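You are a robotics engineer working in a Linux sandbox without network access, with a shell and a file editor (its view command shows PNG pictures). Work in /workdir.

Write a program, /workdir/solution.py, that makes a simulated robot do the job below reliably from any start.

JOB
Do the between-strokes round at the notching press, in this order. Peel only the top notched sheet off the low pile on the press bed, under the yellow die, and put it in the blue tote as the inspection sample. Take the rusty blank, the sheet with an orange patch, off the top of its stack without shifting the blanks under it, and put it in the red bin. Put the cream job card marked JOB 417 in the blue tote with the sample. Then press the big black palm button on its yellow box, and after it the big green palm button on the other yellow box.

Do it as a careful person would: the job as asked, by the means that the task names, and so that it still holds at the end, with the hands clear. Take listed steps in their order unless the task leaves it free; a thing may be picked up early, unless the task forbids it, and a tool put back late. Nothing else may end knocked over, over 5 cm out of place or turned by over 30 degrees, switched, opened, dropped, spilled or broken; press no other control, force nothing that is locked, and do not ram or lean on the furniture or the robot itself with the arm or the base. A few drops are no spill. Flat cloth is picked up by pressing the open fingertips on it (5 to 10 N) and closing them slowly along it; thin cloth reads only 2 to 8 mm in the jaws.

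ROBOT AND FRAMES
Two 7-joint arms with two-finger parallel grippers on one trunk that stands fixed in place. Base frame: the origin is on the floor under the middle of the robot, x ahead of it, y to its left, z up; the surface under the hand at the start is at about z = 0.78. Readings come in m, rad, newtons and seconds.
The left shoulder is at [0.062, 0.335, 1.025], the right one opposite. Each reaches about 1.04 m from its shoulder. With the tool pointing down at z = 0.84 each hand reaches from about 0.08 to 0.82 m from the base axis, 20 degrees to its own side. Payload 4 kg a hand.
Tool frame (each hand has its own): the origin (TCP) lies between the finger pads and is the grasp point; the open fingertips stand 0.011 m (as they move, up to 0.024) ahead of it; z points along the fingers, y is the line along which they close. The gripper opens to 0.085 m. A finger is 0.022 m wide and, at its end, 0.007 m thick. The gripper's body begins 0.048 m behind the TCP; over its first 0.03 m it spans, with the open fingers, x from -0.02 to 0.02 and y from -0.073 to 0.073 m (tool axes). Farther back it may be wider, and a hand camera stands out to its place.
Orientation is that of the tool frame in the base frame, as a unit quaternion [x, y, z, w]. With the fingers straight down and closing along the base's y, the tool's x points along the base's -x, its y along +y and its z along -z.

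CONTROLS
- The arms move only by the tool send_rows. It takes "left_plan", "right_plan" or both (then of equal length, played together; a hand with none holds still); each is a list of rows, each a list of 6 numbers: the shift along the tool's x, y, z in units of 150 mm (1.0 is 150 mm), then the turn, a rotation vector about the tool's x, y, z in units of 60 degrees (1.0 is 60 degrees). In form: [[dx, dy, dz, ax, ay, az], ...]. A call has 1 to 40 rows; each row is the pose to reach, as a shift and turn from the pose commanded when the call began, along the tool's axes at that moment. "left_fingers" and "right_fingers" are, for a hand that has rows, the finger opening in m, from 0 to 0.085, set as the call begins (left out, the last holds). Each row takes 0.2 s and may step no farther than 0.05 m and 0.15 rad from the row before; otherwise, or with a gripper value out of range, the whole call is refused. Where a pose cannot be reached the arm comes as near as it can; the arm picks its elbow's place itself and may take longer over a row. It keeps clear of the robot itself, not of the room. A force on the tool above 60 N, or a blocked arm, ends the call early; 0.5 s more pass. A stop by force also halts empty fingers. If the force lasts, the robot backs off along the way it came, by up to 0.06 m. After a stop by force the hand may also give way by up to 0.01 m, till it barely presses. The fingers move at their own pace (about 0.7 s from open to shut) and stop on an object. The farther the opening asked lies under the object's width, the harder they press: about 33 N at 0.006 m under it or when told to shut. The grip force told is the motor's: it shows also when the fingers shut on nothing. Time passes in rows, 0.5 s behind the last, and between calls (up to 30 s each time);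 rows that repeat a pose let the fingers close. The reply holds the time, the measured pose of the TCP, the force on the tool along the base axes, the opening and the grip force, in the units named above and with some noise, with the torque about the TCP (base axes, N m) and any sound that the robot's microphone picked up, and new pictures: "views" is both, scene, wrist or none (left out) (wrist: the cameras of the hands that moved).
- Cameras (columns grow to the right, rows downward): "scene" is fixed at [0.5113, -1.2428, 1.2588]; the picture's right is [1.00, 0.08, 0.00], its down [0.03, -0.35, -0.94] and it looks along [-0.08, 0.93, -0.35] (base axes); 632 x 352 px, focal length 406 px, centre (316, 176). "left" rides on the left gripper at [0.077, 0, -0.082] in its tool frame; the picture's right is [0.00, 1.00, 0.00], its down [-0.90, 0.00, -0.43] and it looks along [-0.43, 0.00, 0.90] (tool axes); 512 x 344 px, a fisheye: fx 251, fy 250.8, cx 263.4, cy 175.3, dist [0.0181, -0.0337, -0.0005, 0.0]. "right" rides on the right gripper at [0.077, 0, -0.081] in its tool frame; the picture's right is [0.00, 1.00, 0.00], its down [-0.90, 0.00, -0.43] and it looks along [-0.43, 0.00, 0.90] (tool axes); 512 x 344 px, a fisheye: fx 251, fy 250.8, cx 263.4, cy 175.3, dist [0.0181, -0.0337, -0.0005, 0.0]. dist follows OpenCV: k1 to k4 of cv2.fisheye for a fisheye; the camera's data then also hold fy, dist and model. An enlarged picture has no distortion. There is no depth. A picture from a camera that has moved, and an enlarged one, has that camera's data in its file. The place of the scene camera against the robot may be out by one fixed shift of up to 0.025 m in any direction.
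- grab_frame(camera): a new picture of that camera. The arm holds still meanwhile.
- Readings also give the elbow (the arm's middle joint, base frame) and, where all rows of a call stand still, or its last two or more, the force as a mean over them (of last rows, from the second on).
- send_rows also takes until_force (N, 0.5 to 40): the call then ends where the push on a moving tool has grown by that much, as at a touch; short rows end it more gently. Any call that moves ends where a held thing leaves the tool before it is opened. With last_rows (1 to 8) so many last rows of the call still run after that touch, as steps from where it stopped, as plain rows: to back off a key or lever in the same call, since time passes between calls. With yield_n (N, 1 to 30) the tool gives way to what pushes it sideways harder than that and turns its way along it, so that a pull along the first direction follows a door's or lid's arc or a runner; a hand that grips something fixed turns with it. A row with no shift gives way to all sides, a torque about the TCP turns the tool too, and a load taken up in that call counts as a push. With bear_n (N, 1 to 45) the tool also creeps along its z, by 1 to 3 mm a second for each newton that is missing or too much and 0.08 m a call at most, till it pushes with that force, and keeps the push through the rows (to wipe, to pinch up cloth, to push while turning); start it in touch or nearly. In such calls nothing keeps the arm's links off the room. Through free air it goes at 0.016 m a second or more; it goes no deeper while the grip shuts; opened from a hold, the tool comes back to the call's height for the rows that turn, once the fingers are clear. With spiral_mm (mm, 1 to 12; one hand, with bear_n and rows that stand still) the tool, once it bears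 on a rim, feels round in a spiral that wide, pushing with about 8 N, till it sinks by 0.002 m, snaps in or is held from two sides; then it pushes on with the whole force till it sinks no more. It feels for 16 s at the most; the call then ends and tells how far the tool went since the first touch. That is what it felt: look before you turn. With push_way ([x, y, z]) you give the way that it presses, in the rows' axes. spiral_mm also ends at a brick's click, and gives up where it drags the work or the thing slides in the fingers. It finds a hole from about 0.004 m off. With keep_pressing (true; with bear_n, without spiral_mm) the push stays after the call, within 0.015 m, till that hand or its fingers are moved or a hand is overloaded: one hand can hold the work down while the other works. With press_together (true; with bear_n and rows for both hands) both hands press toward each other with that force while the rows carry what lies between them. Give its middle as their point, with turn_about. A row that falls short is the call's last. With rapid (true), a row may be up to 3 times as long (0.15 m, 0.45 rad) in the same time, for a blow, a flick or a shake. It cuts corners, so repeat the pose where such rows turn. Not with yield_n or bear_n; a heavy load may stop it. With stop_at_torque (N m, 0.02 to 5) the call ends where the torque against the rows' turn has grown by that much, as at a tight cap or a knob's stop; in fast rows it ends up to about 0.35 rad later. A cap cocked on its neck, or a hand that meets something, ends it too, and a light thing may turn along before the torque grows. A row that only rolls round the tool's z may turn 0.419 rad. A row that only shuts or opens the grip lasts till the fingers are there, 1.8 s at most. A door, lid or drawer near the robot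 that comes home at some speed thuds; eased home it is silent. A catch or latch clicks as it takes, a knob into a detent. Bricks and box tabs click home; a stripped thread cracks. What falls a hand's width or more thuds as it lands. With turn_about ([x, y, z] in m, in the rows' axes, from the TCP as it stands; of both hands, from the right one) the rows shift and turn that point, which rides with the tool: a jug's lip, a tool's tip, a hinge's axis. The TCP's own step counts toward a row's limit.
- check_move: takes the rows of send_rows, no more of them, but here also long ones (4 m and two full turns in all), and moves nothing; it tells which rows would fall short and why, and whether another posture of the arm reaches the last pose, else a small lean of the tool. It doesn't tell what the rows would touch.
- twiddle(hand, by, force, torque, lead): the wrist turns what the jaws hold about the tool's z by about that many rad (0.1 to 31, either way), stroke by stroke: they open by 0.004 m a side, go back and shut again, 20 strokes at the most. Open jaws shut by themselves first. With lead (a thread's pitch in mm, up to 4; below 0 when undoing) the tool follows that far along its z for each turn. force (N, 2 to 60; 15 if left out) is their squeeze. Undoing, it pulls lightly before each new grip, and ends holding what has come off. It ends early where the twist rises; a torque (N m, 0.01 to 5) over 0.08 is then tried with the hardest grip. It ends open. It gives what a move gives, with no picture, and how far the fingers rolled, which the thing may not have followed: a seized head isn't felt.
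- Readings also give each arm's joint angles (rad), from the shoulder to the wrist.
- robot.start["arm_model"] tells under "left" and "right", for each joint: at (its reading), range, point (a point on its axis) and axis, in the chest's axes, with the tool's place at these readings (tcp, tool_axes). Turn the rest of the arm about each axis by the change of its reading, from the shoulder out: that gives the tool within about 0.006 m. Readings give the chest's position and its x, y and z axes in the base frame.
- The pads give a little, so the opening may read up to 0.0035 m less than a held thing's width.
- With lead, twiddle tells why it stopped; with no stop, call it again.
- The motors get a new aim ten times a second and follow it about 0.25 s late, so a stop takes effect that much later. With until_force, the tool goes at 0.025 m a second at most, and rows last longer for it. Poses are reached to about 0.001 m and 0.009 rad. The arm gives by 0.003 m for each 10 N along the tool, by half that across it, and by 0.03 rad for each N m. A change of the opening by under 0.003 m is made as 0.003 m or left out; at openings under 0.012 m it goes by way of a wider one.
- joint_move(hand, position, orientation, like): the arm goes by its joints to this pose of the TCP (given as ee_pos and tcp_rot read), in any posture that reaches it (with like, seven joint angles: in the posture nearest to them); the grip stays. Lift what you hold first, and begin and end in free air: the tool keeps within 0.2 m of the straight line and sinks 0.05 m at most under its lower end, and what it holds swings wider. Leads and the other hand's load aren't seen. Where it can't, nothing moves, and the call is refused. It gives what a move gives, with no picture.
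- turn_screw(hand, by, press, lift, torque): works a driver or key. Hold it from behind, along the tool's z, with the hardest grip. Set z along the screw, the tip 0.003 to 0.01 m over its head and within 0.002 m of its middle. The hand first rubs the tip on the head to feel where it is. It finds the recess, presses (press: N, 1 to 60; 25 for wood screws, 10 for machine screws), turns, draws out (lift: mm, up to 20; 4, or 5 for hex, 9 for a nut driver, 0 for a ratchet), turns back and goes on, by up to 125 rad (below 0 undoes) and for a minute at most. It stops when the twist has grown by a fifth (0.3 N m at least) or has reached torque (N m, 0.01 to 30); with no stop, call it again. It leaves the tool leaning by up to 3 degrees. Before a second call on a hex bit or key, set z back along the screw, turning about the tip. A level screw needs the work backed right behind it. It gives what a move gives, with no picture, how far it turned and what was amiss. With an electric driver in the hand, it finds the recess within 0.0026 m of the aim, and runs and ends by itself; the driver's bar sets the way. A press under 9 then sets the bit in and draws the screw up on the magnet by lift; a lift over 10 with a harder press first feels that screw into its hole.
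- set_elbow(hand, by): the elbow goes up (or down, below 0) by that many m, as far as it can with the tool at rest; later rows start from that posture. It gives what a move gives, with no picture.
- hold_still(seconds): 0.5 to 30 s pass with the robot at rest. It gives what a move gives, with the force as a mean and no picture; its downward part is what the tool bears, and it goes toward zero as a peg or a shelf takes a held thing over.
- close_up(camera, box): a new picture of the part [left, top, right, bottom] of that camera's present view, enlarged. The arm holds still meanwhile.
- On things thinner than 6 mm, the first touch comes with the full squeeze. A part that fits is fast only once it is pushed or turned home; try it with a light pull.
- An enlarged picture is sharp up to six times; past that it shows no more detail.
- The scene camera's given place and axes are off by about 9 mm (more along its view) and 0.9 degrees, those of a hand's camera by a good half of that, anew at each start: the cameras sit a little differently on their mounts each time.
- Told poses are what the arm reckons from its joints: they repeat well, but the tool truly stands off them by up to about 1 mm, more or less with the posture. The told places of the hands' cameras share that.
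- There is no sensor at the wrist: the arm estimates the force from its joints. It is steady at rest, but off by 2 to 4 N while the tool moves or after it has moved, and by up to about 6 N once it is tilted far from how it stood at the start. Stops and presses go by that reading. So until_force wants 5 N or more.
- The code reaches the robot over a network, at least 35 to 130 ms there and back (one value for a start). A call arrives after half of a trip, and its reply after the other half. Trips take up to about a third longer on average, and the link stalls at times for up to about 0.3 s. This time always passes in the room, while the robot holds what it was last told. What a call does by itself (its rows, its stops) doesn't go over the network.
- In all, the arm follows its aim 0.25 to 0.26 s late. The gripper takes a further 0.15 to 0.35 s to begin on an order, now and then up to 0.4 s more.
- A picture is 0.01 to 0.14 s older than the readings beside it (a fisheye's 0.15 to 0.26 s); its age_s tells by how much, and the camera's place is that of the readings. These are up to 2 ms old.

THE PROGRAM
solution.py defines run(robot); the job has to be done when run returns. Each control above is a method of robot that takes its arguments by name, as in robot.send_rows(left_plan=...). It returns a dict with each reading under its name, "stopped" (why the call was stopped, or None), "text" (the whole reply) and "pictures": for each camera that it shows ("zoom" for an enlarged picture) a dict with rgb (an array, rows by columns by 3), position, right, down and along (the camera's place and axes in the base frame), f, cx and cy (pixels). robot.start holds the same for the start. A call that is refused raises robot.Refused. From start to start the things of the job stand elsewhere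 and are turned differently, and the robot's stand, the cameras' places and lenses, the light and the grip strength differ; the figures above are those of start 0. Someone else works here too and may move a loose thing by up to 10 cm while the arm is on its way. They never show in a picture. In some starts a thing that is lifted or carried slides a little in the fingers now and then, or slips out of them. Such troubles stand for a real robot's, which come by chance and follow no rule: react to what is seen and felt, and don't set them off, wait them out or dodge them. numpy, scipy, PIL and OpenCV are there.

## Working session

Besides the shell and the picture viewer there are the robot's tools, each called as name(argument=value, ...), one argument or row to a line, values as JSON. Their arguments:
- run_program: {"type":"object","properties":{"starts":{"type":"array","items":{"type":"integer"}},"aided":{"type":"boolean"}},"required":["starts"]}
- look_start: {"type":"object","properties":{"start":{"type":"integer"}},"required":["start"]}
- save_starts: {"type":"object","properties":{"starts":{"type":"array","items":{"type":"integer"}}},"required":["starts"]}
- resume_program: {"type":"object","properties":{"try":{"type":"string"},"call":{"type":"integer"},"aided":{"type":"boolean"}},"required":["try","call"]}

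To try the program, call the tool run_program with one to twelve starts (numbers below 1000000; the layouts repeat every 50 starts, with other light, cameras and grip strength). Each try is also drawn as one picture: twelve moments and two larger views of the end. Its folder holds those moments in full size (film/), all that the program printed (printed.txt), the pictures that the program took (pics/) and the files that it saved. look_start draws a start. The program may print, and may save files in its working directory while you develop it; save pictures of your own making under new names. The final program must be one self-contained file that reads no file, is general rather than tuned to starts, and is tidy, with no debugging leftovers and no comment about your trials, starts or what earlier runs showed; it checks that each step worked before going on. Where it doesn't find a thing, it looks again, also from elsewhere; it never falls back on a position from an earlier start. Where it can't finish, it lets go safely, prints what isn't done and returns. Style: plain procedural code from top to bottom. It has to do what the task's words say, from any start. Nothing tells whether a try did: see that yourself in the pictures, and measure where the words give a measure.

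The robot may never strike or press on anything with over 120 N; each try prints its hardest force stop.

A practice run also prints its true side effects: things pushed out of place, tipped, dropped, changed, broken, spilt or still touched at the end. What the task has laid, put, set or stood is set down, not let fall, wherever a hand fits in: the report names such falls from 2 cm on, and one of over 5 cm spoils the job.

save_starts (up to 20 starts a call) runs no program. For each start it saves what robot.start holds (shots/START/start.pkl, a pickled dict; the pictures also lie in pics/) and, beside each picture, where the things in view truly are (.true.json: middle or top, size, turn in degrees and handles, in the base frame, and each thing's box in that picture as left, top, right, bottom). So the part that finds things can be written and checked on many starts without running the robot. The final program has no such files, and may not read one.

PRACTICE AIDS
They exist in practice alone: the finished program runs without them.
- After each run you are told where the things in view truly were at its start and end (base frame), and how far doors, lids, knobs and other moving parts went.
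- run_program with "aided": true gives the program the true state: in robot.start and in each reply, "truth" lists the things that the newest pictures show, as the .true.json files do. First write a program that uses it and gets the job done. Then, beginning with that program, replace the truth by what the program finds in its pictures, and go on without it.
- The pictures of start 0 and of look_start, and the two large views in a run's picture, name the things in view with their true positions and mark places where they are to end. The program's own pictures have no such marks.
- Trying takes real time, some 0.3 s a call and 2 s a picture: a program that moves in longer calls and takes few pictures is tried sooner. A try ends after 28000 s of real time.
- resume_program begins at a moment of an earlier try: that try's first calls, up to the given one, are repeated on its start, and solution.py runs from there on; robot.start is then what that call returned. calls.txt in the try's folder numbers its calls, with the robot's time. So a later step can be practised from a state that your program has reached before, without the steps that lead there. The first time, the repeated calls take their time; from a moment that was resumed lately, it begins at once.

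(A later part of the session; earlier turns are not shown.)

```bash
cd /workdir; cat src/p2a.py src/p2b.py
```

```text
# ---------------------------------------------------------------- cameras

def project(view, points):
    """Pixels of base-frame points in a hand camera's fisheye picture."""
    x, y, z = np.moveaxis((points - view["at"]) @ view["axes"], -1, 0)
    radius = np.hypot(x, y) + 1e-9
    angle = np.minimum(np.arctan2(radius, z), 1.4)
    scale = angle * np.polyval([*view["dist"][::-1], 1], angle ** 2) / radius
    return np.stack([view["cx"] + view["f"] * x * scale, view["cy"] + view["fy"] * y * scale], -1) - 0.5


def on_level(view, pixels, height):
    """Points where the rays through these pixels meet a level plane."""
    offset = (pixels + 0.5 - [view["cx"], view["cy"]]) / [view["f"], view["fy"]]
    angle = bent = np.linalg.norm(offset, axis=-1, keepdims=True) + 1e-9
    for _ in range(8):
        angle = bent / np.polyval([*view["dist"][::-1], 1], angle ** 2)
    rays = np.concatenate([offset / bent * np.sin(angle), np.cos(angle)], -1) @ view["axes"].T
    return view["at"] + rays * (height - view["at"][2]) / np.minimum(rays[..., 2:], -0.05)


def sample(view, image, points):
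    """Values of an image at a two-dimensional array of base-frame points."""
    return cv2.remap(image, project(view, points).astype(np.float32), None, cv2.INTER_LINEAR)


def remounted(view, mount):
    """The view with its camera shifted and turned on its mount."""
    at, axes = view["told"]
    return dict(view, at=at + axes @ mount[:3], axes=axes @ Rotation.from_rotvec(mount[3:]).as_matrix())


def white_balanced(rgb):
    """The picture without its colour cast, judged by its grayish pixels."""
    grayish = rgb[(np.ptp(rgb, axis=2) < 0.3 * rgb.max(axis=2)) & (rgb.min(axis=2) > 30) & (rgb.max(axis=2) < 245)]
    cast = np.median(grayish / grayish.mean(axis=1, keepdims=True), axis=0) if len(grayish) else 1
    return np.minimum(rgb / cast, 255)


def as_view(hand, picture):
    """A picture with its camera's place, and a mask of what the lens and the fingers leave clear."""
    told = np.array(picture["position"]), np.column_stack([picture[axis] for axis in ("right", "down", "along")])
    view = remounted(dict(picture, told=told), state["mounts"][hand])
    view["raw"] = np.asarray(picture["rgb"], np.float32)
    view["rgb"] = white_balanced(view["raw"])
    clear = np.zeros(view["rgb"].shape[:2], np.uint8)
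    cv2.circle(clear, (round(view["cx"]), round(view["cy"])), round(0.98 * view["f"]), 1, -1)
    at, rotation = tool(hand)
    for *ball, radius in hand_balls(opening(hand))[11:]:
        centre = at + rotation @ ball
        size = view["f"] * (radius + 0.005) / np.linalg.norm(centre - view["at"])
        cv2.circle(clear, project(view, centre).round().astype(int), round(size), 0, -1)
    view["clear"] = cv2.erode(clear, np.ones((5, 5)), borderValue=0).astype(np.float32)
    return view


def look(hand):
    call("hold_still", seconds=0.5)
    return as_view(hand, call("grab_frame", camera=hand)["pictures"][hand])


def level_grid(centre, angle, size, step):
    """Points of a level rectangle; rows run along the heading, columns to its left."""
    along, across = [np.arange(-side / 2, side / 2, step) for side in size]
    return centre + along[:, None, None] * heading(angle) + across[None, :, None] * heading(angle + 90)


def summit(before, peak, after):
    """Where a parabola through three neighbouring values peaks, in steps from the middle one."""
    return np.clip(0.5 * (before - after) / min(before - 2 * peak + after, -1e-9), -1, 1)


# ---------------------------------------------------------------- calibrating the hand cameras

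def bench_grid(hand):
    return level_grid(np.array([0.42, 0.35 * SIDE[hand], BENCH]), 0, (0.6, 1.1), 0.0015)


def bench_pattern(view, grid):
    """The mottling of the bare bench at these points, and where it can be seen."""
    rgb = sample(view, view["rgb"], grid)
    gray = np.log(rgb.mean(axis=2) + 8)
    bare = (rgb.max(axis=2) < 170) & (np.ptp(rgb, axis=2) < 0.25 * rgb.max(axis=2) + 10)
    bare &= (sample(view, view["clear"], grid) > 0.99) & (np.linalg.norm(grid - view["at"], axis=2) < 0.62)
    bare = cv2.erode(bare.astype(np.float32), np.ones((9, 9)))
    smooth = cv2.GaussianBlur(gray * bare, (0, 0), 6) / (cv2.GaussianBlur(bare, (0, 0), 6) + 1e-6)
    return np.clip(cv2.GaussianBlur(gray, (0, 0), 1) - smooth, -0.1, 0.1) * bare, bare


def bare_spot(hand, views):
    """The middle of the widest stretch of bare bench on this hand's side."""
    grid = bench_grid(hand)
    bare = cv2.GaussianBlur(np.max([bench_pattern(view, grid)[1] for view in views], axis=0)
                            * (np.abs(grid[..., 0] - 0.43) < 0.16), (0, 0), 50)
    handy = (np.abs(grid[..., 0] - 0.43) < 0.03) & (np.abs(grid[..., 1] * SIDE[hand] - 0.42) < 0.28)
    return grid.reshape(-1, 3)[np.argmax(bare * handy)]


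def bench_matches(views, grid):
    """For each pair of views, the pairs of pixels at which both show the same spot of the bench."""
    half, reach = 16, 12
    edge, matches = half + reach, []
    patterns = [(view, *bench_pattern(view, grid)) for view in views]
    for (one, first, first_bare), (other, second, second_bare) in itertools.combinations(patterns, 2):
        shared = cv2.blur(first_bare * second_bare, (2 * half, 2 * half)) > 0.75
        spots = []
        for i, j in np.argwhere(shared[edge:-edge:16, edge:-edge:16]) * 16 + edge:
            score = cv2.matchTemplate(second[i - edge:i + edge + 1, j - edge:j + edge + 1],
                                      first[i - half:i + half + 1, j - half:j + half + 1], cv2.TM_CCOEFF_NORMED)
            a, b = np.unravel_index(score.argmax(), score.shape)
            if score[a, b] > 0.55 and 0 < min(a, b) and max(a, b) < 2 * reach:
                shift = [a - reach + summit(*score[a - 1:a + 2, b]), b - reach + summit(*score[a, b - 1:b + 2]), 0]
                spots.append([grid[i, j], grid[i, j] + 0.0015 * np.array(shift)])
        spots = np.reshape(spots, (-1, 2, 3))
        matches.append((one, project(one, spots[:, 0]), other, project(other, spots[:, 1])))
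    return matches


def calibrate(hand, views):
    """Find the camera's true seat, with which its views of the bench agree; tells at how many spots they do."""
    mount = state["mounts"][hand]
    for tolerances in ((0.004, 0.001), (0.0007,)):
        matches = bench_matches([remounted(view, mount) for view in views], bench_grid(hand))

        def gaps(trial):
            apart = [on_level(remounted(one, trial), first, BENCH) - on_level(remounted(other, trial), second, BENCH)
                     for one, first, other, second in matches]
            return np.r_[np.concatenate(apart)[:, :2].ravel(), trial * [0.1, 0.1, 0.1, 0.05, 0.05, 0.05]]

        for tolerance in tolerances:
            fit = least_squares(gaps, mount, loss="cauchy", f_scale=tolerance, x_scale=0.005, ftol=1e-5)
            mount = fit.x
    state["mounts"][hand] = mount
    note("MOUNT", hand, 1000 * mount[:3], np.degrees(mount[3:]), np.sum(np.hypot(*fit.fun[:-6].reshape(-1, 2).T) < 0.001), len(fit.fun) // 2)
    return np.sum(np.hypot(*fit.fun[:-6].reshape(-1, 2).T) < 0.001)


# ---------------------------------------------------------------- recognising things

def coloured(rgb, colour):
    red, green, blue = np.moveaxis(rgb, -1, 0)
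    if colour == "blue":
        return blue > np.maximum(1.17 * red, 1.1 * green) + 6
    if colour == "red":
        return (red > 1.45 * green + 8) & (green < 1.35 * blue + 8)
    if colour == "yellow":
        return (np.minimum(red, green) > 1.17 * blue + 8) & (red > 0.9 * green) & (red < 1.35 * green + 5)
    if colour == "tan":
        return (red > 1.13 * blue + 8) & (green > 0.65 * red)
    if colour == "green":
        return green > np.maximum(1.1 * red, blue) + 5
    if colour == "orange":
        return (red > np.maximum(green, blue) + 14) & (blue > 0.5 * red) & (red > 110)
    neutral = np.ptp(rgb, axis=-1) < 0.22 * rgb.max(axis=-1) + 8
    if colour == "black":
        return neutral & (green < red + 10) & (green < 200)
    return neutral & (green > {"white": 150, "pale": 90}[colour])


def patches(view, colour):
    """Outlines, in pixels, of the picture's patches of one colour."""
    mask = (coloured(cv2.GaussianBlur(view["rgb"], (0, 0), 0.7), colour) * view["clear"]).astype(np.uint8)
    return [line[:, 0] for line in cv2.findContours(mask, cv2.RETR_EXTERNAL, cv2.CHAIN_APPROX_NONE)[0]
            if cv2.contourArea(line) > 40]


def extents(view, block, pose):
    """How far the block's colour reaches, at least and at most, in each direction on the level of its top."""
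    corners = np.array([[1, 1], [1, -1], [-1, -1], [-1, 1]]) / 2
    axes = turned(UP, pose[2])[:2, :2].T
    top, foot = [pose[:2] + corners * np.subtract(block[part], 2 * block["rounding"]) @ axes
                 for part in ("size", "foot")]
    eye = view["at"]
    foot = eye[:2] + (foot - eye[:2]) * (eye[2] - block["top"]) / (eye[2] - block["bottom"])
    whole = np.vstack([top, foot])
    return [(points @ DIRECTIONS).max(axis=0) + block["rounding"]
            for points in (whole if block is BUTTON_BOX else top, whole)]


def fit_block(view, block, pose, points, true_edge, own):
    """(quality, centre of the top, heading) of the block whose silhouette fits the outline points.

    Silhouettes are compared by how far they reach in each direction. Directions in which the
    outline is cut off by the fingers or the picture's border do not count, shaded sides only half.
    """
    for margin in (0.02, 0.008, 0):
        if not own.any():
            return 0, None, None
        reach = points[own] @ DIRECTIONS
        seen, counts = reach.max(axis=0), true_edge[own][reach.argmax(axis=0)]
        fit = least_squares(lambda trial: (np.clip(seen, *extents(view, block, trial)) - seen) * counts, pose,
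                            loss="cauchy", f_scale=0.003, x_scale=[0.01, 0.01, 5], max_nfev=20)
        pose = fit.x
        top, whole = extents(view, block, pose)
        own = (points @ DIRECTIONS - whole).max(axis=1) < margin
    merit = np.where(whole - top < 0.005, 2, 1.5) * np.exp(-(fit.fun / 0.005) ** 2) - 1
    return np.mean(counts * merit), np.r_[pose[:2], block["top"]], pose[2]


def blocks_in(view, block):
    """The best fit of the block to each patch of its colour that is about its size and on the bench."""
    lines = patches(view, block["colour"])
    pixels = np.concatenate(lines + [np.zeros((0, 2), int)])
    patch = np.repeat(np.arange(len(lines)), [len(line) for line in lines])
    points = on_level(view, pixels, block["top"])[:, :2]
    true_edge = cv2.erode(view["clear"], np.ones((5, 5)))[pixels[:, 1], pixels[:, 0]] > 0
    farthest = places["black"][0][0] + 0.03 if "black" in places else 0.75
    fits = []
    for i in range(len(lines)):
        centre, sides, angle = cv2.minAreaRect(points[patch == i].astype(np.float32))
        share = np.prod(sides) / np.prod(block["size"])
        if 0.15 < centre[0] < farthest and abs(centre[1]) < 1 and (0.05 if block is CORK else 0.3) < share < 3:
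            fits.append(max((fit_block(view, block, np.array([*centre, angle + turn]), points, true_edge, patch == i)
                             for turn in (0, 45, 90, 135)), key=lambda fit: fit[0]))
    return [fit for fit in fits if fit[0] > 0]


def edge_contrasts(view, centre, angle, size, reach):
    """Contrast along the near, far, right and left edge of a bright rectangle, for each shift in mm."""
    grid = level_grid(centre, angle, np.add(size, 2 * reach), 0.001)
    gray = cv2.GaussianBlur(sample(view, view["rgb"].mean(axis=2), grid), (0, 0), 1)
    along, across = np.gradient(gray) * (sample(view, view["clear"], grid) > 0.99)
    (n, m), span = np.round(np.multiply(size, 1000)).astype(int), round(2000 * reach) - 1
    edges = [(along, (m - 16, 1), 0, m // 2), (-along, (m - 16, 1), n, m // 2),
             (across, (1, n - 16), n // 2, 0), (-across, (1, n - 16), n // 2, m)]
    return np.array([cv2.blur(np.sign(slope) * np.sqrt(np.abs(slope)), window)[i:i + span, j:j + span]
                     for slope, window, i, j in edges])


def fit_edges(view, centre, angle, size, weights, reach, turns):
    """(contrast of each edge, centre, heading) of the bright rectangle that fits best near a place."""
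    best = (-np.inf,)
    for turn in turns:
        contrasts = edge_contrasts(view, centre, angle + turn, size, reach)
        score = np.tensordot(weights, contrasts, 1)
        i, j = np.add(np.unravel_index(score[1:-1, 1:-1].argmax(), score[1:-1, 1:-1].shape), 1)
        if score[i, j] > best[0]:
            shift = 0.001 * np.array([i + summit(*score[i - 1:i + 2, j]), j + summit(*score[i, j - 1:j + 2])]) - reach
            best = score[i, j], contrasts[:, i, j], centre + turned(UP, angle + turn)[:, :2] @ shift, angle + turn
    return best[1:]


def dome_colour(view, at):
    """The colour of the palm button on the yellow box at this place, if it is green or black."""
    rgb = sample(view, view["rgb"], level_grid(at * [1, 1, 0] + 0.853 * UP, 0, (0.02, 0.02), 0.002))
    return next((colour for colour in ("green", "black") if coloured(rgb, colour).mean() > 0.7), None)


def in_glare(view, at):
    """Whether the picture is so bright about this place that rust would hardly show."""
    return np.median(sample(view, view["raw"], level_grid(at, 0, (0.06, 0.06), 0.004))) > 240


def blanks_in(view):
    """(quality, centre, heading) of each steel sheet at the stack's height that has an orange patch.

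    Where glare hides the patch, the stack behind the control box is known by its outline alone.
    """
    spots, fits = [], []
    for line in patches(view, "orange"):
        patch = on_level(view, line, BLANK["top"])
        ring = patch.mean(axis=0) + 0.045 * heading(np.arange(0, 360, 10)).T
        if (0.02 < np.ptp(patch, axis=0).max() < 0.08
                and coloured(sample(view, view["rgb"], ring[None]), "pale").mean() > 0.85):
            spots.append(patch.mean(axis=0))
    if "black" in places:
        behind = places["black"][0] * [1, 1, 0] + [0.17, 0.25, BLANK["top"]]
        spots += [behind] if in_glare(view, behind) else []
    for spot in spots:
        if np.linalg.norm(spot - view["at"]) < 0.7:
            contrasts, at, angle = fit_edges(view, spot, 0, BLANK["size"][::-1], (1, 1, 1, 1), 0.03, range(-90, 90, 3))
            fits.append((contrasts.mean() / 6, at, angle + 90))
    return fits


def piles_in(view):
    """(quality, centre, heading) of the top sheet on the press bed, which lies beyond the two buttons."""
    if not {"black", "green"} <= set(places):
        return []
    bed = (places["black"][0] + places["green"][0]) / 2 * [1, 1, 0] + [0.28, 0, SHEET["top"]]
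    if np.linalg.norm(bed - view["at"]) > 0.8:
        return []
    # The lower sheets fan out towards the robot, so the top one lies at the far end of the pile's outline.
    size = np.add(SHEET["size"][::-1], (0.014, 0.005))
    contrasts, at, angle = fit_edges(view, bed, 0, size, (1, 1, 1, 1), 0.05, range(-30, 31, 2))
    return [(contrasts.mean() / 4, at + 0.007 * heading(angle), angle + 90)]


def strays_in(view, flat):
    """(quality, centre, heading) of the flat if it lies on the stretch of bench below the camera."""
    middle = np.array([places["black"][0][0] - 0.12, view["at"][1], flat["top"]])
    contrasts, at, angle = fit_edges(view, middle, 0, flat["size"], (1, 1, 1, 1), 0.21, range(-90, 90, 3))
    note("STRAY", contrasts)
    return [(np.sort(contrasts)[:3].mean() / 4, at, angle)]


def fits_in(view, thing):
    if thing is SHEET:
        return piles_in(view)
    if thing is BLANK:
        return blanks_in(view)
    return strays_in(view, thing) if "fallen" in thing else blocks_in(view, thing)


def remember(name, at, angle):
    """Note a thing's place, with its heading on the same half turn as before."""
    before = places.get(name, (at, angle))[1]
    places[name] = at, before + least_turn(angle - before)


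def locate(views, things):
    """Note the places of those of the things that the views show well; returns their names."""
    found = set()
    for thing in things:
        best = {}
        for view in views:
            for quality, at, angle in fits_in(view, thing):
                name = dome_colour(view, at) if thing is BUTTON_BOX else thing["name"]
                if name and quality > best.get(name, (thing["least"],))[0]:
                    best[name] = quality, at, angle
        for name, (_, at, angle) in best.items():
            note("QUALITY", name, _)
            remember(name, at, angle)
        found |= set(best)
    return found


def masked(view, at, angle, size):
    """The view without what a level rectangle covers."""
    outline = project(view, level_grid(at, angle, size, 0.002)).reshape(-1, 2).astype(np.int32)
    return dict(view, clear=cv2.fillConvexPoly(view["clear"].copy(), cv2.convexHull(outline), 0))


def find_flat(view, flat, angle, ends, reach=0.035, turn=12):
    """Measure the flat closely about where it is expected, by its sides and its near or far end or both."""
    at, angle, length, width = facing(flat, angle)
    contrasts, at, found = fit_edges(view, at, angle, (length, width), (*ends, 0.5, 0.5), reach,
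                                     range(-turn, turn + 1))
    note("EDGES", contrasts)
    if np.max(ends * contrasts[:2]) < 2.2 or contrasts[2:].max() < 1:
        return False
    remember(flat["name"], at, places[flat["name"]][1] + found - angle)
    return True


def find_at_home(view, flat, angle):
    """Measure the flat where it lies squarely on its support; of a sheet only the far end is surely its own."""
    found = locate([view], [TOTE, BIN] + [SHEET] * (flat is SHEET))
    return find_flat(view, flat, angle, NEAR if flat is CARD else FAR, 0.015 if flat["name"] in found else 0.035)


def find_by_rust(view, home, angle):
    """Measure the blank around its rust patch, first by what juts out beyond the outline of its stack."""
    name, grid = BLANK["name"], level_grid(home - 0.02 * heading(angle), angle, (0.15, 0.17), 0.002)
    raw = cv2.GaussianBlur(sample(view, view["raw"], grid), (0, 0), 1)
    tint = raw[..., 0] - raw[..., 2]
    patch = grid[(raw[..., 0] > 110) & (tint > np.median(tint) + 16)]
    if len(patch) < 20:
        return False
    rust, beyond = np.median(patch, axis=0), masked(view, home, angle, np.add(BLANK["size"][::-1], 0.012))
    for part, ends, turn in ((beyond, BOTH, 90), (view, NEAR, 12), (view, FAR, 12)):
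        remember(name, rust, angle + 90)
        if find_flat(part, BLANK, angle, ends, 0.016, turn):
            along, across, _ = np.abs((rust - places[name][0]) @ turned(UP, places[name][1]))
            if along < 0.018 and across < 0.009:
                return True
    return False


def find_astray(view, flat, grip):
    """Measure the flat where it lies out of place on its support."""
    name, home, angle = flat["name"], grip["home"], grip["angle"]
    if flat is BLANK and not in_glare(view, home):
        return find_by_rust(view, home, angle)
    if flat is SHEET or flat is BLANK:
        # If it was carried off, an edge no farther out than those of its pile belongs to another sheet.
        remember(name, home - 0.03 * heading(angle), angle + 90)
        return find_flat(view, flat, angle, NEAR) and (not grip.get("carried off")
                                                       or np.linalg.norm(places[name][0] - home) > 0.02)
    contrasts, *place = fit_edges(view, home, 0, flat["size"], (1, 1, 1, 1), 0.07, range(-90, 90, 3))
    remember(name, *place)
    return np.sort(contrasts)[1] > 2.5 and find_flat(view, flat, angle, BOTH, 0.015)


def follow_cork(view, grip):
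    """Take the card's home from its light block, which may have shifted, if enough of that shows beside the card."""
    at, angle = places[CARD["name"]]
    for quality, centre, side in blocks_in(masked(view, at, angle, np.add(CARD["size"], 0.006)), CORK):
        if quality > 0.3 and np.linalg.norm(centre - at) < 0.06:
            note("CORK", quality, centre - grip["home"], (side - grip["angle"] + 45) % 90 - 45)
            grip["home"] = np.r_[centre[:2], CARD["top"]]
            grip["angle"] += (side - grip["angle"] + 45) % 90 - 45


def lies_in(view, flat, box):
    """Whether the view shows the flat in the box.

    It is told from glare by its sharp outline, and the card from the sheet by its print or its tinted edge.
    """
    at, angle = places[box["name"]]
    grid = level_grid(at * [1, 1, 0] + (BENCH + 0.005) * UP, angle, box["floor"], 0.002)
    rgb, near = cv2.GaussianBlur(sample(view, view["rgb"], grid), (0, 0), 1.5), np.ones((5, 5))
    clear = sample(view, view["clear"], grid) > 0.99
    pale = (coloured(rgb, "pale") & clear).astype(np.uint8)
    outline = (pale > cv2.erode(pale, None)) & (cv2.erode(clear.astype(np.uint8), near) > 0)
    if not outline.any() or np.median(cv2.morphologyEx(rgb.min(axis=2), cv2.MORPH_GRADIENT, near)[outline]) < 32:
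        return False
    if flat is CARD:
        raw = sample(view, view["raw"], grid)
        ink = cv2.morphologyEx(raw.mean(axis=2), cv2.MORPH_BLACKHAT, near)
        edge = cv2.morphologyEx(cv2.GaussianBlur(raw[..., 0] - raw[..., 2], (0, 0), 1), cv2.MORPH_GRADIENT, near)
        inner, innermost = [cv2.erode(pale, near, iterations=count, borderValue=0) > 0 for count in (2, 3)]
        note("IN BOX card", np.sum(ink[inner] > 25), np.sum(edge[innermost] > 10))
        return np.sum(ink[inner] > 25) > 20 or np.sum(edge[innermost] > 10) > 100
    note("IN BOX", cv2.erode(pale, near).sum() * 0.002 ** 2 / np.prod(flat["size"]))
    return cv2.erode(pale, near).sum() * 0.002 ** 2 > 0.18 * np.prod(flat["size"])


# ---------------------------------------------------------------- looking around

def look_from(hand, outlook):
    """The view from there, or from where the hand is if it finds no way there."""
    x, y, z, angle, pitch = outlook
    rise(hand)
    for joints in route(hand, [(np.array([x, y * SIDE[hand], z]), camera_up(angle * SIDE[hand], pitch))]):
        joints_to(hand, joints)
    return look(hand)


def search(name, thing, hands):
    """Look from one place after another, first near where it last was, until a view shows the thing; returns that."""
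    tries = list(itertools.product(hands, OUTLOOKS))
    if name in places:
        x, y, _ = places[name][0]
        nearby = [(hand, (np.clip(x - 0.05, 0.28, 0.55), y * SIDE[hand], 1.17, 0, 80)) for hand in hands]
        tries = [(hand, outlook) for hand, outlook in nearby if outlook[1] > -0.2][:1] + tries
    for hand, outlook in tries:
        use_only(hand)
        view = look_from(hand, outlook)
        if name in locate([view], [thing]):
            return view
    raise RuntimeError(f"the {name} {'palm button ' * (thing is BUTTON_BOX)}was not found")


def survey():
    """Calibrate both hand cameras over a bare spot of the bench, and find everything."""
    views = {hand: [as_view(hand, state["robot"].start["pictures"][hand])] for hand in SIDE}
    for hand in SIDE:
        send(hand, [tool(hand)], fingers=0.016)
        views[hand] += [look_from(hand, outlook) for outlook in OUTLOOKS[:2]]
        spot = bare_spot(hand, views[hand])
        places[hand + " spot"] = spot, 90
        poses = [(spot + height * UP, camera_up(angle, 90))
                 for height, angle in ((0.35, 80), (0.17, 80), (0.17, 0), (0.17, -80), (0.35, -80))]
        travel(hand, poses)
        for pose in poses:
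            move(hand, [pose])
            views[hand].append(look(hand))
        travel(hand, [rest_pose(hand)])
        if calibrate(hand, views[hand]) < 40:
            print(f"The {hand} camera could be calibrated only roughly.")
    views = [remounted(view, state["mounts"][hand]) for hand in SIDE for view in views[hand]]
    for name, thing in (("black", BUTTON_BOX), ("green", BUTTON_BOX),
                        *((thing["name"], thing) for thing in (TOTE, BIN, CARD, BLANK, SHEET))):
        if name not in places and name not in locate(views, [thing]):
            search(name, thing, SIDE)
```

```bash
cd /workdir; cat src/t15b.py src/shim.py dev/mk.sh dev/lg.sh; grep -n "FETCH\|TRUE\|DROP\|EDGES\|GRIP\|RECOV\|FAILED\|PUT\|TROUBLE" runs/084_start183/log.txt | cut -c1-260
```

```text
_DROPPED = set(); _carry = carry; _transfer = transfer
def carry(flat, grip, box, options):
    """practice only: open the jaws over the bench"""
    if flat["name"] in _DROPPED: return _carry(flat, grip, box, options)
    _DROPPED.add(flat["name"]); hand = grip["hand"]; grip["carried off"] = True
    rise(hand, -heading(grip["angle"]) * (0.02 if flat is SHEET else 0))
    if flat is BLANK:
        p, R = tool(hand)
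        send(hand, [(np.array([places["black"][0][0] - 0.12, places["black"][0][1] - 0.12, p[2]]), R)])
    send(hand, [tool(hand)], fingers=0.012, settle=3)
    send(hand, [tool(hand)], fingers=0, settle=3)
    note("DROP", flat["name"], tool(hand)[0])
    return False
def transfer(flat, box):
    if flat["name"] in _WHICH:
        try: _transfer(flat, box); note("RECOVERED", flat["name"]); print("RECOVERED")
        except RuntimeError as e: note("FAILED", e); print("FAILED", e)
def press_button(colour): pass
_WHICH=["rusty blank"]


import builtins as _b, json as _json, sys as _sys
np.set_printoptions(precision=4, suppress=True, linewidth=200)
_LOG = open("log.txt", "w")
def note(*a): _b.print(*a, file=_LOG, flush=True)
_call = call
_N = [0]; _TRUTH = {}; _LAST = {}; _SEEN = {}
def call(control, **a):
    f = _sys._getframe(1); chain = []
    while f and f.f_code.co_name != "run": chain.append(f.f_code.co_name); f = f.f_back
    try: r = _call(control, **a)
    except Exception as e:
        note("   REFUSED", control, str(e)[:200]); raise
    _N[0] += 1
    if control == "hold_still": return r
    h = a.get("hand") or a.get("camera") or ("left" if "left_plan" in a else "right")
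    if h not in SIDE: h = "right"
    heard = [l for l in r["text"].split("\n") if l.startswith("heard")]
    note("%3d %5.1f %s %-10s" % (_N[0], r["clock"], h[0], control[:10]), "<".join(chain[:3]), np.array(r[h + "_ee_pos"]), "F", np.array(r[h + "_wrist_force"]), "w", r[h + "_width"], r[h + "_grip_force"],
         np.array(r[h + "_joint angles"]).round(1) if control == "joint_move" else "", (r["stopped"] or "").split(": ")[-1][:28], *heard)
    if "truth" in r and 0.0003 < r[h + "_width"] < 0.005:
        p, R = tool(h); ts = [t for t in r["truth"] if t["name"] in ("job card", "notched sheet", "rusty blank")]
        if ts:
            t = min(ts, key=lambda t: np.linalg.norm(t["centre"] - p)); note("      HELD", t["name"], (R.T @ (t["centre"] - p)).round(3))
    if "truth" in r: _SEEN.update({(t["name"], round(t["centre"][2], 2) if 0 else 0): t for t in sorted(r["truth"], key=lambda t: t["centre"][2])})
    if "truth" in r and control in ("grab_frame", "close_up"):
        _TRUTH[_N[0]] = dict(who=chain[:4], truth=r["truth"]); _json.dump(_TRUTH, open("truth.json", "w"))
        for n in ("dispatch tote", "reject bin", "job card", "notched sheet", "rusty blank", "sanding block"):
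            ts = [t for t in r["truth"] if t["name"] == n]
            if ts:
                t = max(ts, key=lambda t: t["centre"][2])
                if n in _LAST and np.linalg.norm(np.subtract(t["centre"], _LAST[n])) > 0.003: note("      TRUE", n, t["centre"], t["yaw"], "tilt", t["tilt"])
                _LAST[n] = t["centre"]
    return r

_remember = remember
def remember(name, at, angle):
    _remember(name, at, angle)
    t = _SEEN.get(({"blue tote": "dispatch tote", "red bin": "reject bin", "black": "black palm button", "green": "green palm button"}.get(name, name), 0))
    if t: note("      ERR", name, (1000 * (at - t["centre"])[:2]).round(1), round((angle - t.get("yaw", angle) + 45) % 90 - 45, 1))
#!/bin/bash
cd /workdir/src
case $1 in
 dev) cat p1.py p2a.py p2b.py p3.py shim.py $2 > ../solution.py;;
 final) cat p1.py p2a.py p2b.py p3.py | grep -v '^ *note(' > ../solution.py;;
esac
#!/bin/bash
# usage: lg.sh run from to
sed -n "${2:-1},${3:-999}p" /workdir/runs/$1/log.txt | sed 's/send_rows  send</ /; s/grab_frame/PIC/; s/joint_move swing</J /; s/stopped in row.*force on.*/FORCE/; s/np.float64//g; s/  */ /g; s/\[ /[/g' | cut -c1-190
60:GRIP ['left', 0, 37, -1, 0, -0.037] 4.707997125173265
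65:EDGES [1.6247 6.9662 6.4979 6.0372]
75:      TRUE rusty blank [0.674, 0.335, 0.88] -89.0 tilt 0
76:EDGES [6.4345 0.237  5.0925 6.6693]
86:      TRUE rusty blank [0.667, 0.334, 0.88] -89.0 tilt 0
87:EDGES [6.5865 0.2411 6.4738 6.0673]
97:      TRUE rusty blank [0.664, 0.333, 0.88] -89.0 tilt 0
98:EDGES [6.3615 0.1238 6.4725 4.905 ]
113:DROP rusty blank [ 0.4159 -0.0399  1.1293]
117:      TRUE rusty blank [0.495, -0.06, 0.782] -83.0 tilt 179
119:EDGES [4.921  0.4465 5.9708 6.6383]
129:EDGES [5.3687 0.4397 6.6033 6.351 ]
139:EDGES [6.5782 0.3318 6.3853 5.9742]
149:EDGES [6.2913 0.1821 6.1932 6.1334]
160:PUT 3 78 True [2.13, 2.22, 2.79, 2.99, 3.5, 3.7, 4.34, 7.28]
176:RECOVERED rusty blank
```

```bash
cd /workdir; dev/lg.sh 084_start183 58 135; ls runs/084_start183/pics | tail -20
```

```text
QUALITY notched sheet 0.59790796
 ERR notched sheet [-0.7 13.3] -3.0
GRIP ['left', 0, 37, -1, 0, -0.037] 4.707997125173265
 61 146.8 l joint_move joints_to<travel<approach [0.5496 0.3334 1.13 ] F [-0.5 -1.4 -0.1] w 0.0161 0.1 [0.7 0.2 0.9 1.5 -0.2 1.1 0.2] 
 63 147.9 l PIC look<approach<transfer [0.5495 0.3333 1.1299] F [-0.9 -1.9 -0.1] w 0.0161 0.0 
 64 150.1 l move<approach [0.5668 0.3332 0.9907] F [-0.6 -1.3 0. ] w 0.0852 0.1 
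 66 151.2 l PIC look<approach<transfer [0.5669 0.3333 0.9907] F [-0.7 -1.3 0. ] w 0.0852 0.1 
EDGES [1.6247 6.9662 6.4979 6.0372]
 ERR rusty blank [1.8 -0.5] 0.0
 67 153.9 l move<slide_to [0.7033 0.3335 0.9057] F [-1. -0.1 -1.5] w 0.0852 0.0 
 68 155.8 l lower<touch [0.7033 0.3336 0.8957] F [-0.2 -0.9 1.4] w 0.0852 0.0 the force on the tool change
 69 157.1 l slide_to<draw_out [0.7039 0.3331 0.8957] F [-1.1 -0.3 6.1] w 0.0852 0.2 
 70 160.3 l slide_to<draw_out [0.663 0.3333 0.8953] F [1.5 -0.9 8.1] w 0.0852 0.3 
 71 161.3 l slide_to<draw_out [0.6613 0.3337 0.9138] F [-0.1 0.1 -1.1] w 0.0852 0.0 
 72 162.9 l move<draw_out [0.5676 0.3334 0.9907] F [-0.8 -1.8 -0.6] w 0.0852 0.1 
 ERR rusty blank [1.8 -1.5] -1.0
 74 164.1 l PIC look<draw_out<transfer [0.5679 0.3334 0.9906] F [-0.8 -1.8 -0.6] w 0.0852 0.0 
 TRUE rusty blank [0.674, 0.335, 0.88] -89.0 tilt 0
EDGES [6.4345 0.237 5.0925 6.6693]
 ERR rusty blank [0.4 -0.8] 0.0
 75 166.6 l move<slide_to [0.6739 0.3348 0.9063] F [-0.4 -2.1 -1.5] w 0.0852 0.0 
 76 168.9 l lower<touch [0.6747 0.3348 0.8956] F [0. 0. -0.9] w 0.0852 0.3 the force on the tool change
 77 170.2 l slide_to<draw_out [0.6751 0.3347 0.8952] F [0.2 -1.2 6.6] w 0.0857 0.4 
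 78 171.9 l slide_to<draw_out [0.6628 0.3342 0.8952] F [1.7 -1.3 6.2] w 0.0852 0.1 
 79 172.9 l slide_to<draw_out [0.6608 0.3346 0.9148] F [-0.3 -0.9 -1.2] w 0.0852 0.1 
 80 174.6 l move<draw_out [0.5675 0.3335 0.9899] F [-1. -0.1 -1. ] w 0.0852 0.0 
 ERR rusty blank [-0. -0.3] -0.8
 82 175.7 l PIC look<draw_out<transfer [0.5677 0.3334 0.9897] F [-1. -0.1 -1.1] w 0.0852 0.0 
 TRUE rusty blank [0.667, 0.334, 0.88] -89.0 tilt 0
EDGES [6.5865 0.2411 6.4738 6.0673]
 ERR rusty blank [-0. -0.1] 0.2
 83 178.2 l move<slide_to [0.6673 0.3336 0.906 ] F [-0.6 -2.3 -0.8] w 0.0852 0.1 
 84 180.6 l lower<touch [0.667 0.3345 0.8955] F [0.5 -1.5 1.6] w 0.0852 0.2 the force on the tool change
 85 181.8 l slide_to<draw_out [0.6675 0.3331 0.8954] F [-0.7 -1. 6.1] w 0.0852 0.7 
 86 183.2 l slide_to<draw_out [0.6624 0.3323 0.8954] F [2. -1.4 6. ] w 0.0852 0.3 
 87 184.2 l slide_to<draw_out [0.6609 0.3328 0.915 ] F [-0.1 -1.6 -1.2] w 0.0852 0.0 
 88 185.8 l move<draw_out [0.5667 0.334 0.9896] F [1. -1.5 -1.1] w 0.0852 0.1 
 ERR rusty blank [0.7 0.6] -0.8
 90 186.9 l PIC look<draw_out<transfer [0.567 0.334 0.9894] F [0.9 -1.4 -1.1] w 0.0852 0.0 
 TRUE rusty blank [0.664, 0.333, 0.88] -89.0 tilt 0
EDGES [6.3615 0.1238 6.4725 4.905 ]
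 ERR rusty blank [0. -0.] -0.8
 91 193.1 l move<pinch_up [0.5824 0.2959 0.9126] F [0.7 -2.2 -0.5] w 0.0331 0.1 
 92 194.8 l move<pinch_up [0.6162 0.2951 0.8871] F [-0.7 -1.3 0.1] w 0.0331 0.0 
 93 197.1 l lower<touch [0.6174 0.2955 0.8798] F [-0.8 -0.8 1.6] w 0.0336 0.9 the force on the tool change
 94 198.3 l pinch_up<transfer [0.6176 0.2955 0.8778] F [-1.9 -2.2 12.5] w 0.0353 5.7 
 95 200.1 l pinch_up<transfer [0.6197 0.295 0.8831] F [-0.1 -0.7 14.8] w 0.0223 28.1 
 96 204.1 l pinch_up<transfer [0.6389 0.2953 0.9462] F [-0.5 -1.7 -3.4] w 0.0007 20.9 
 HELD rusty blank [-0.037 -0. 0.047]
 97 207.4 l move<rise [0.4495 0.2961 1.1311] F [0.4 -1. -1.1] w 0.0007 20.5 
 HELD rusty blank [-0.037 0.001 0.047]
 98 210.3 l carry<transfer [0.416 -0.0397 1.1294] F [-0.1 0.2 -1.1] w 0.0007 20.4 
 HELD rusty blank [-0.037 -0. 0.047]
 99 212.6 l carry<transfer [0.416 -0.0398 1.1293] F [-0.5 -0.2 -1.2] w 0.012 0.0 heard: thud
100 214.6 l carry<transfer [0.4159 -0.0399 1.1293] F [-0.6 -0.2 -1.1] w 0.0 22.8 
DROP rusty blank [0.4159 -0.0399 1.1293]
101 218.4 l joint_move joints_to<travel<find_again [0.55 0.334 1.1297] F [-0.6 -0.8 0.4] w 0.0 22.5 [0.5 0.2 0.6 1.5 -0.1 1.1 0.1] 
102 220.2 l move<find_again [0.5678 0.3333 0.9912] F [-0.8 -0.5 -0.7] w 0.0852 0.1 
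104 221.3 l PIC look<find_again<transfer [0.5679 0.3333 0.991 ] F [-0.9 -0.5 -0.7] w 0.0852 0.1 
 TRUE rusty blank [0.495, -0.06, 0.782] -83.0 tilt 179
 ERR rusty blank [178.8 393.5] -7.0
EDGES [4.921 0.4465 5.9708 6.6383]
 ERR rusty blank [188. 394.2] -9.0
105 223.8 l move<slide_to [0.682 0.3337 0.9055] F [-0.7 -2. -0.2] w 0.0852 0.1 
106 226.2 l lower<touch [0.6832 0.3347 0.8951] F [-1. -0.6 -0.3] w 0.0852 0.1 the force on the tool change
107 227.4 l slide_to<draw_out [0.6837 0.3345 0.8947] F [-1.2 -0.4 7. ] w 0.0857 0.4 
108 229.7 l slide_to<draw_out [0.6631 0.3339 0.8945] F [1.4 -0.5 6.1] w 0.0852 0.2 
109 230.7 l slide_to<draw_out [0.6612 0.3336 0.9134] F [0.3 -0.6 -0.9] w 0.0852 0.1 
110 232.2 l move<draw_out [0.5676 0.3338 0.9906] F [1. -0.2 -1.7] w 0.0852 0.0 
 ERR rusty blank [174.5 393.7] -7.4
112 233.3 l PIC look<draw_out<transfer [0.568 0.3337 0.9904] F [0.9 -0.2 -1.6] w 0.0852 0.0 
EDGES [5.3687 0.4397 6.6033 6.351 ]
 ERR rusty blank [188.6 393.8] -7.4
113 235.9 l move<slide_to [0.6829 0.3336 0.9058] F [-1. -0.3 -1.4] w 0.0852 0.1 
114 238.3 l lower<touch [0.6833 0.3336 0.8949] F [0.2 -1.4 1.1] w 0.0852 0.2 the force on the tool change
115 239.5 l slide_to<draw_out [0.6843 0.3334 0.8946] F [-0.7 -1.9 6.7] w 0.0852 0.4 
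116 241.7 l slide_to<draw_out [0.6632 0.3338 0.8946] F [1.7 -1. 7.4] w 0.0852 0.1 
117 242.7 l slide_to<draw_out [0.6604 0.334 0.9135] F [0.5 -0.7 -1. ] w 0.0852 0.0 
084_left.json
084_left.png
094_left.json
094_left.png
103_left.json
103_left.png
112_left.json
112_left.png
129_left.json
129_left.png
138_left.json
138_left.png
147_left.json
147_left.png
155_left.json
155_left.png
167_left.json
167_left.png
175_left.json
175_left.png
```

```bash
cd /workdir; grep -n "DROP" runs/084_start187/log.txt runs/084_start166/log.txt; dev/lg.sh 084_start187 | tail -60
```

```text
runs/084_start187/log.txt:107:DROP rusty blank [ 0.4161 -0.0897  1.1304]
runs/084_start166/log.txt:105:DROP rusty blank [ 0.4189 -0.0918  1.1293]
270 662.9 l PIC look<draw_out<transfer [0.6292 -0.0813 0.892 ] F [0.3 -1. 0.5] w 0.0848 0.0 
EDGES [5.337 6.5721 6.0702 7.2444]
 ERR rusty blank [-0.2 0.3] -0.0
271 669.2 l move<pinch_up [0.6415 -0.1265 0.8219] F [-1.6 1.1 -0.2] w 0.0419 0.2 
272 671.0 l move<pinch_up [0.627 -0.1517 0.7908] F [-1.9 0.8 -0.8] w 0.0419 0.0 
273 673.0 l lower<touch [0.6262 -0.152 0.7827] F [-3.3 0.6 1.5] w 0.0419 0.4 the force on the tool change
274 674.2 l pinch_up<transfer [0.6279 -0.1531 0.7816] F [-2.1 0.3 10.4] w 0.0432 3.8 
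275 676.0 l pinch_up<transfer [0.6329 -0.1523 0.7923] F [-1.8 2.6 19.5] w 0.0147 38.1 
276 677.5 l pinch_up<transfer [0.6295 -0.1516 0.7974] F [-1.4 0.4 0.3] w 0.0 30.8 the held thing left the tool
277 679.8 l pinch_up<transfer [0.6297 -0.1513 0.7973] F [-1.6 0.9 0.1] w 0.0419 0.1 
278 682.6 l pinch_up<transfer [0.6414 -0.1259 0.9121] F [-2.4 1.2 0. ] w 0.0419 0.0 
279 685.8 l move<rise [0.5488 -0.1256 1.1307] F [-2. 0.6 -0.4] w 0.0419 0.0 
280 691.9 l joint_move joints_to<travel<find_again [0.5502 -0.0809 1.1296] F [-2.8 -0.3 0.4] w 0.0419 0.0 [0.6 0.5 -0.1 1.1 0. 1.1 1.3] 
281 694.3 l move<find_again [0.6287 -0.0798 0.8922] F [0.1 1.1 0.1] w 0.0851 0.0 
283 695.4 l PIC look<find_again<transfer [0.6287 -0.0799 0.8928] F [0.1 1.1 0.2] w 0.0851 0.0 
 TRUE rusty blank [0.559, -0.202, 0.78] -33.0 tilt 0
 ERR rusty blank [-0.8 0.3] 0.0
EDGES [6.3277 0. 5.7403 6.1156]
 ERR rusty blank [-0.8 0.2] 0.0
284 699.2 l move<slide_to [0.5537 -0.209 0.8305] F [-1.4 0.4 -0.2] w 0.0851 0.2 
285 703.9 l lower<touch [0.5533 -0.2079 0.7939] F [-1.4 -0.3 3.4] w 0.0851 0.0 the force on the tool change
286 705.1 l slide_to<draw_out [0.5533 -0.2079 0.7939] F [-2.2 0.6 6.7] w 0.0851 0.3 
287 707.9 l slide_to<draw_out [0.5722 -0.1801 0.7935] F [-1.4 -1. 7.6] w 0.0858 0.4 
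288 708.9 l slide_to<draw_out [0.572 -0.1781 0.8123] F [-2.4 -1.1 1.6] w 0.0851 0.2 
289 710.5 l move<draw_out [0.629 -0.0814 0.8934] F [-0.7 1.7 2.2] w 0.0851 0.0 
290 711.5 l move<draw_out [0.6285 -0.0812 0.8919] F [-2. 0.2 -1.2] w 0.0851 0.1 
 ERR rusty blank [-2.1 -1.2] 0.4
292 712.6 l PIC look<draw_out<transfer [0.6284 -0.0812 0.8916] F [-2.2 0.2 -1.1] w 0.0851 0.0 
 TRUE rusty blank [0.572, -0.181, 0.78] -31.0 tilt 0
EDGES [5.7049 1.4074 6.145 6.9053]
 ERR rusty blank [-0.5 -0.1] 0.4
293 715.1 l move<slide_to [0.5677 -0.1878 0.8307] F [-0.6 -0.3 1. ] w 0.0851 0.1 
294 720.2 l lower<touch [0.5676 -0.1885 0.7938] F [-0.7 -0.5 1.3] w 0.0851 0.5 the force on the tool change
295 721.5 l slide_to<draw_out [0.5678 -0.1885 0.7937] F [-1.1 -0.7 6.3] w 0.0851 0.4 
296 723.0 l slide_to<draw_out [0.5727 -0.1795 0.7936] F [-2. 0.1 6.8] w 0.0858 0.5 
297 724.0 l slide_to<draw_out [0.5723 -0.1779 0.8131] F [-1.5 -0.1 1. ] w 0.0851 0.0 
298 725.8 l move<draw_out [0.6285 -0.0812 0.893 ] F [-0.3 -0.4 0.4] w 0.0851 0.0 
 ERR rusty blank [-2.1 -1. ] -0.1
300 726.9 l PIC look<draw_out<transfer [0.6286 -0.0812 0.8935] F [-0.5 0.1 0.5] w 0.0851 0.1 
 TRUE rusty blank [0.576, -0.175, 0.78] -30.0 tilt 0
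EDGES [5.2453 6.4369 5.8444 7.3344]
 ERR rusty blank [-1. -0.] -0.1
301 733.2 l move<pinch_up [0.641 -0.1265 0.8206] F [-2. -0.7 0.3] w 0.0422 0.1 
302 735.0 l move<pinch_up [0.6262 -0.1526 0.7913] F [-1. -0.1 1.5] w 0.0422 0.0 
303 737.5 l lower<touch [0.6274 -0.1528 0.7821] F [-0.1 0.4 1.3] w 0.0429 0.8 the force on the tool change
304 738.7 l pinch_up<transfer [0.6273 -0.1526 0.7813] F [-3.7 0.7 10.5] w 0.0435 4.4 
305 740.3 l pinch_up<transfer [0.6322 -0.1514 0.7893] F [-1.6 3.6 17.6] w 0.0221 37.8 
306 741.9 l pinch_up<transfer [0.6295 -0.1505 0.7974] F [-1.7 0.4 0. ] w 0.0 29.3 the held thing left the tool
307 743.9 l pinch_up<transfer [0.63 -0.1512 0.7972] F [-2.2 0.9 -1.4] w 0.0422 0.0 
308 746.7 l pinch_up<transfer [0.6408 -0.1257 0.9116] F [-2.1 0.4 0.5] w 0.0422 0.1 
309 749.9 l move<rise [0.5497 -0.1244 1.1307] F [-1.5 -0.3 0.5] w 0.0422 0.0 
310 750.9 l move<rise [0.5505 -0.1256 1.1295] F [-0.3 1.3 1.2] w 0.0422 0.1 
311 757.0 l joint_move joints_to<travel<find_again [0.5496 -0.0811 1.1299] F [-1.9 1.7 -0.1] w 0.0422 0.1 [0.6 0.5 -0.1 1.1 0.1 1.1 1.3] 
312 759.6 l move<find_again [0.6291 -0.0806 0.8918] F [-1. 2.1 0.4] w 0.0851 0.0 
314 760.7 l PIC look<find_again<transfer [0.6291 -0.0806 0.8927] F [-1. 2.1 0.3] w 0.0851 0.1 
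 TRUE rusty blank [0.56, -0.202, 0.78] -32.0 tilt 0
 ERR rusty blank [-0.7 0.7] -1.0
EDGES [6.354 0. 5.6461 6.389 ]
 ERR rusty blank [-0.6 0.5] 0.0
FAILED the rusty blank slipped and could not be taken again
```

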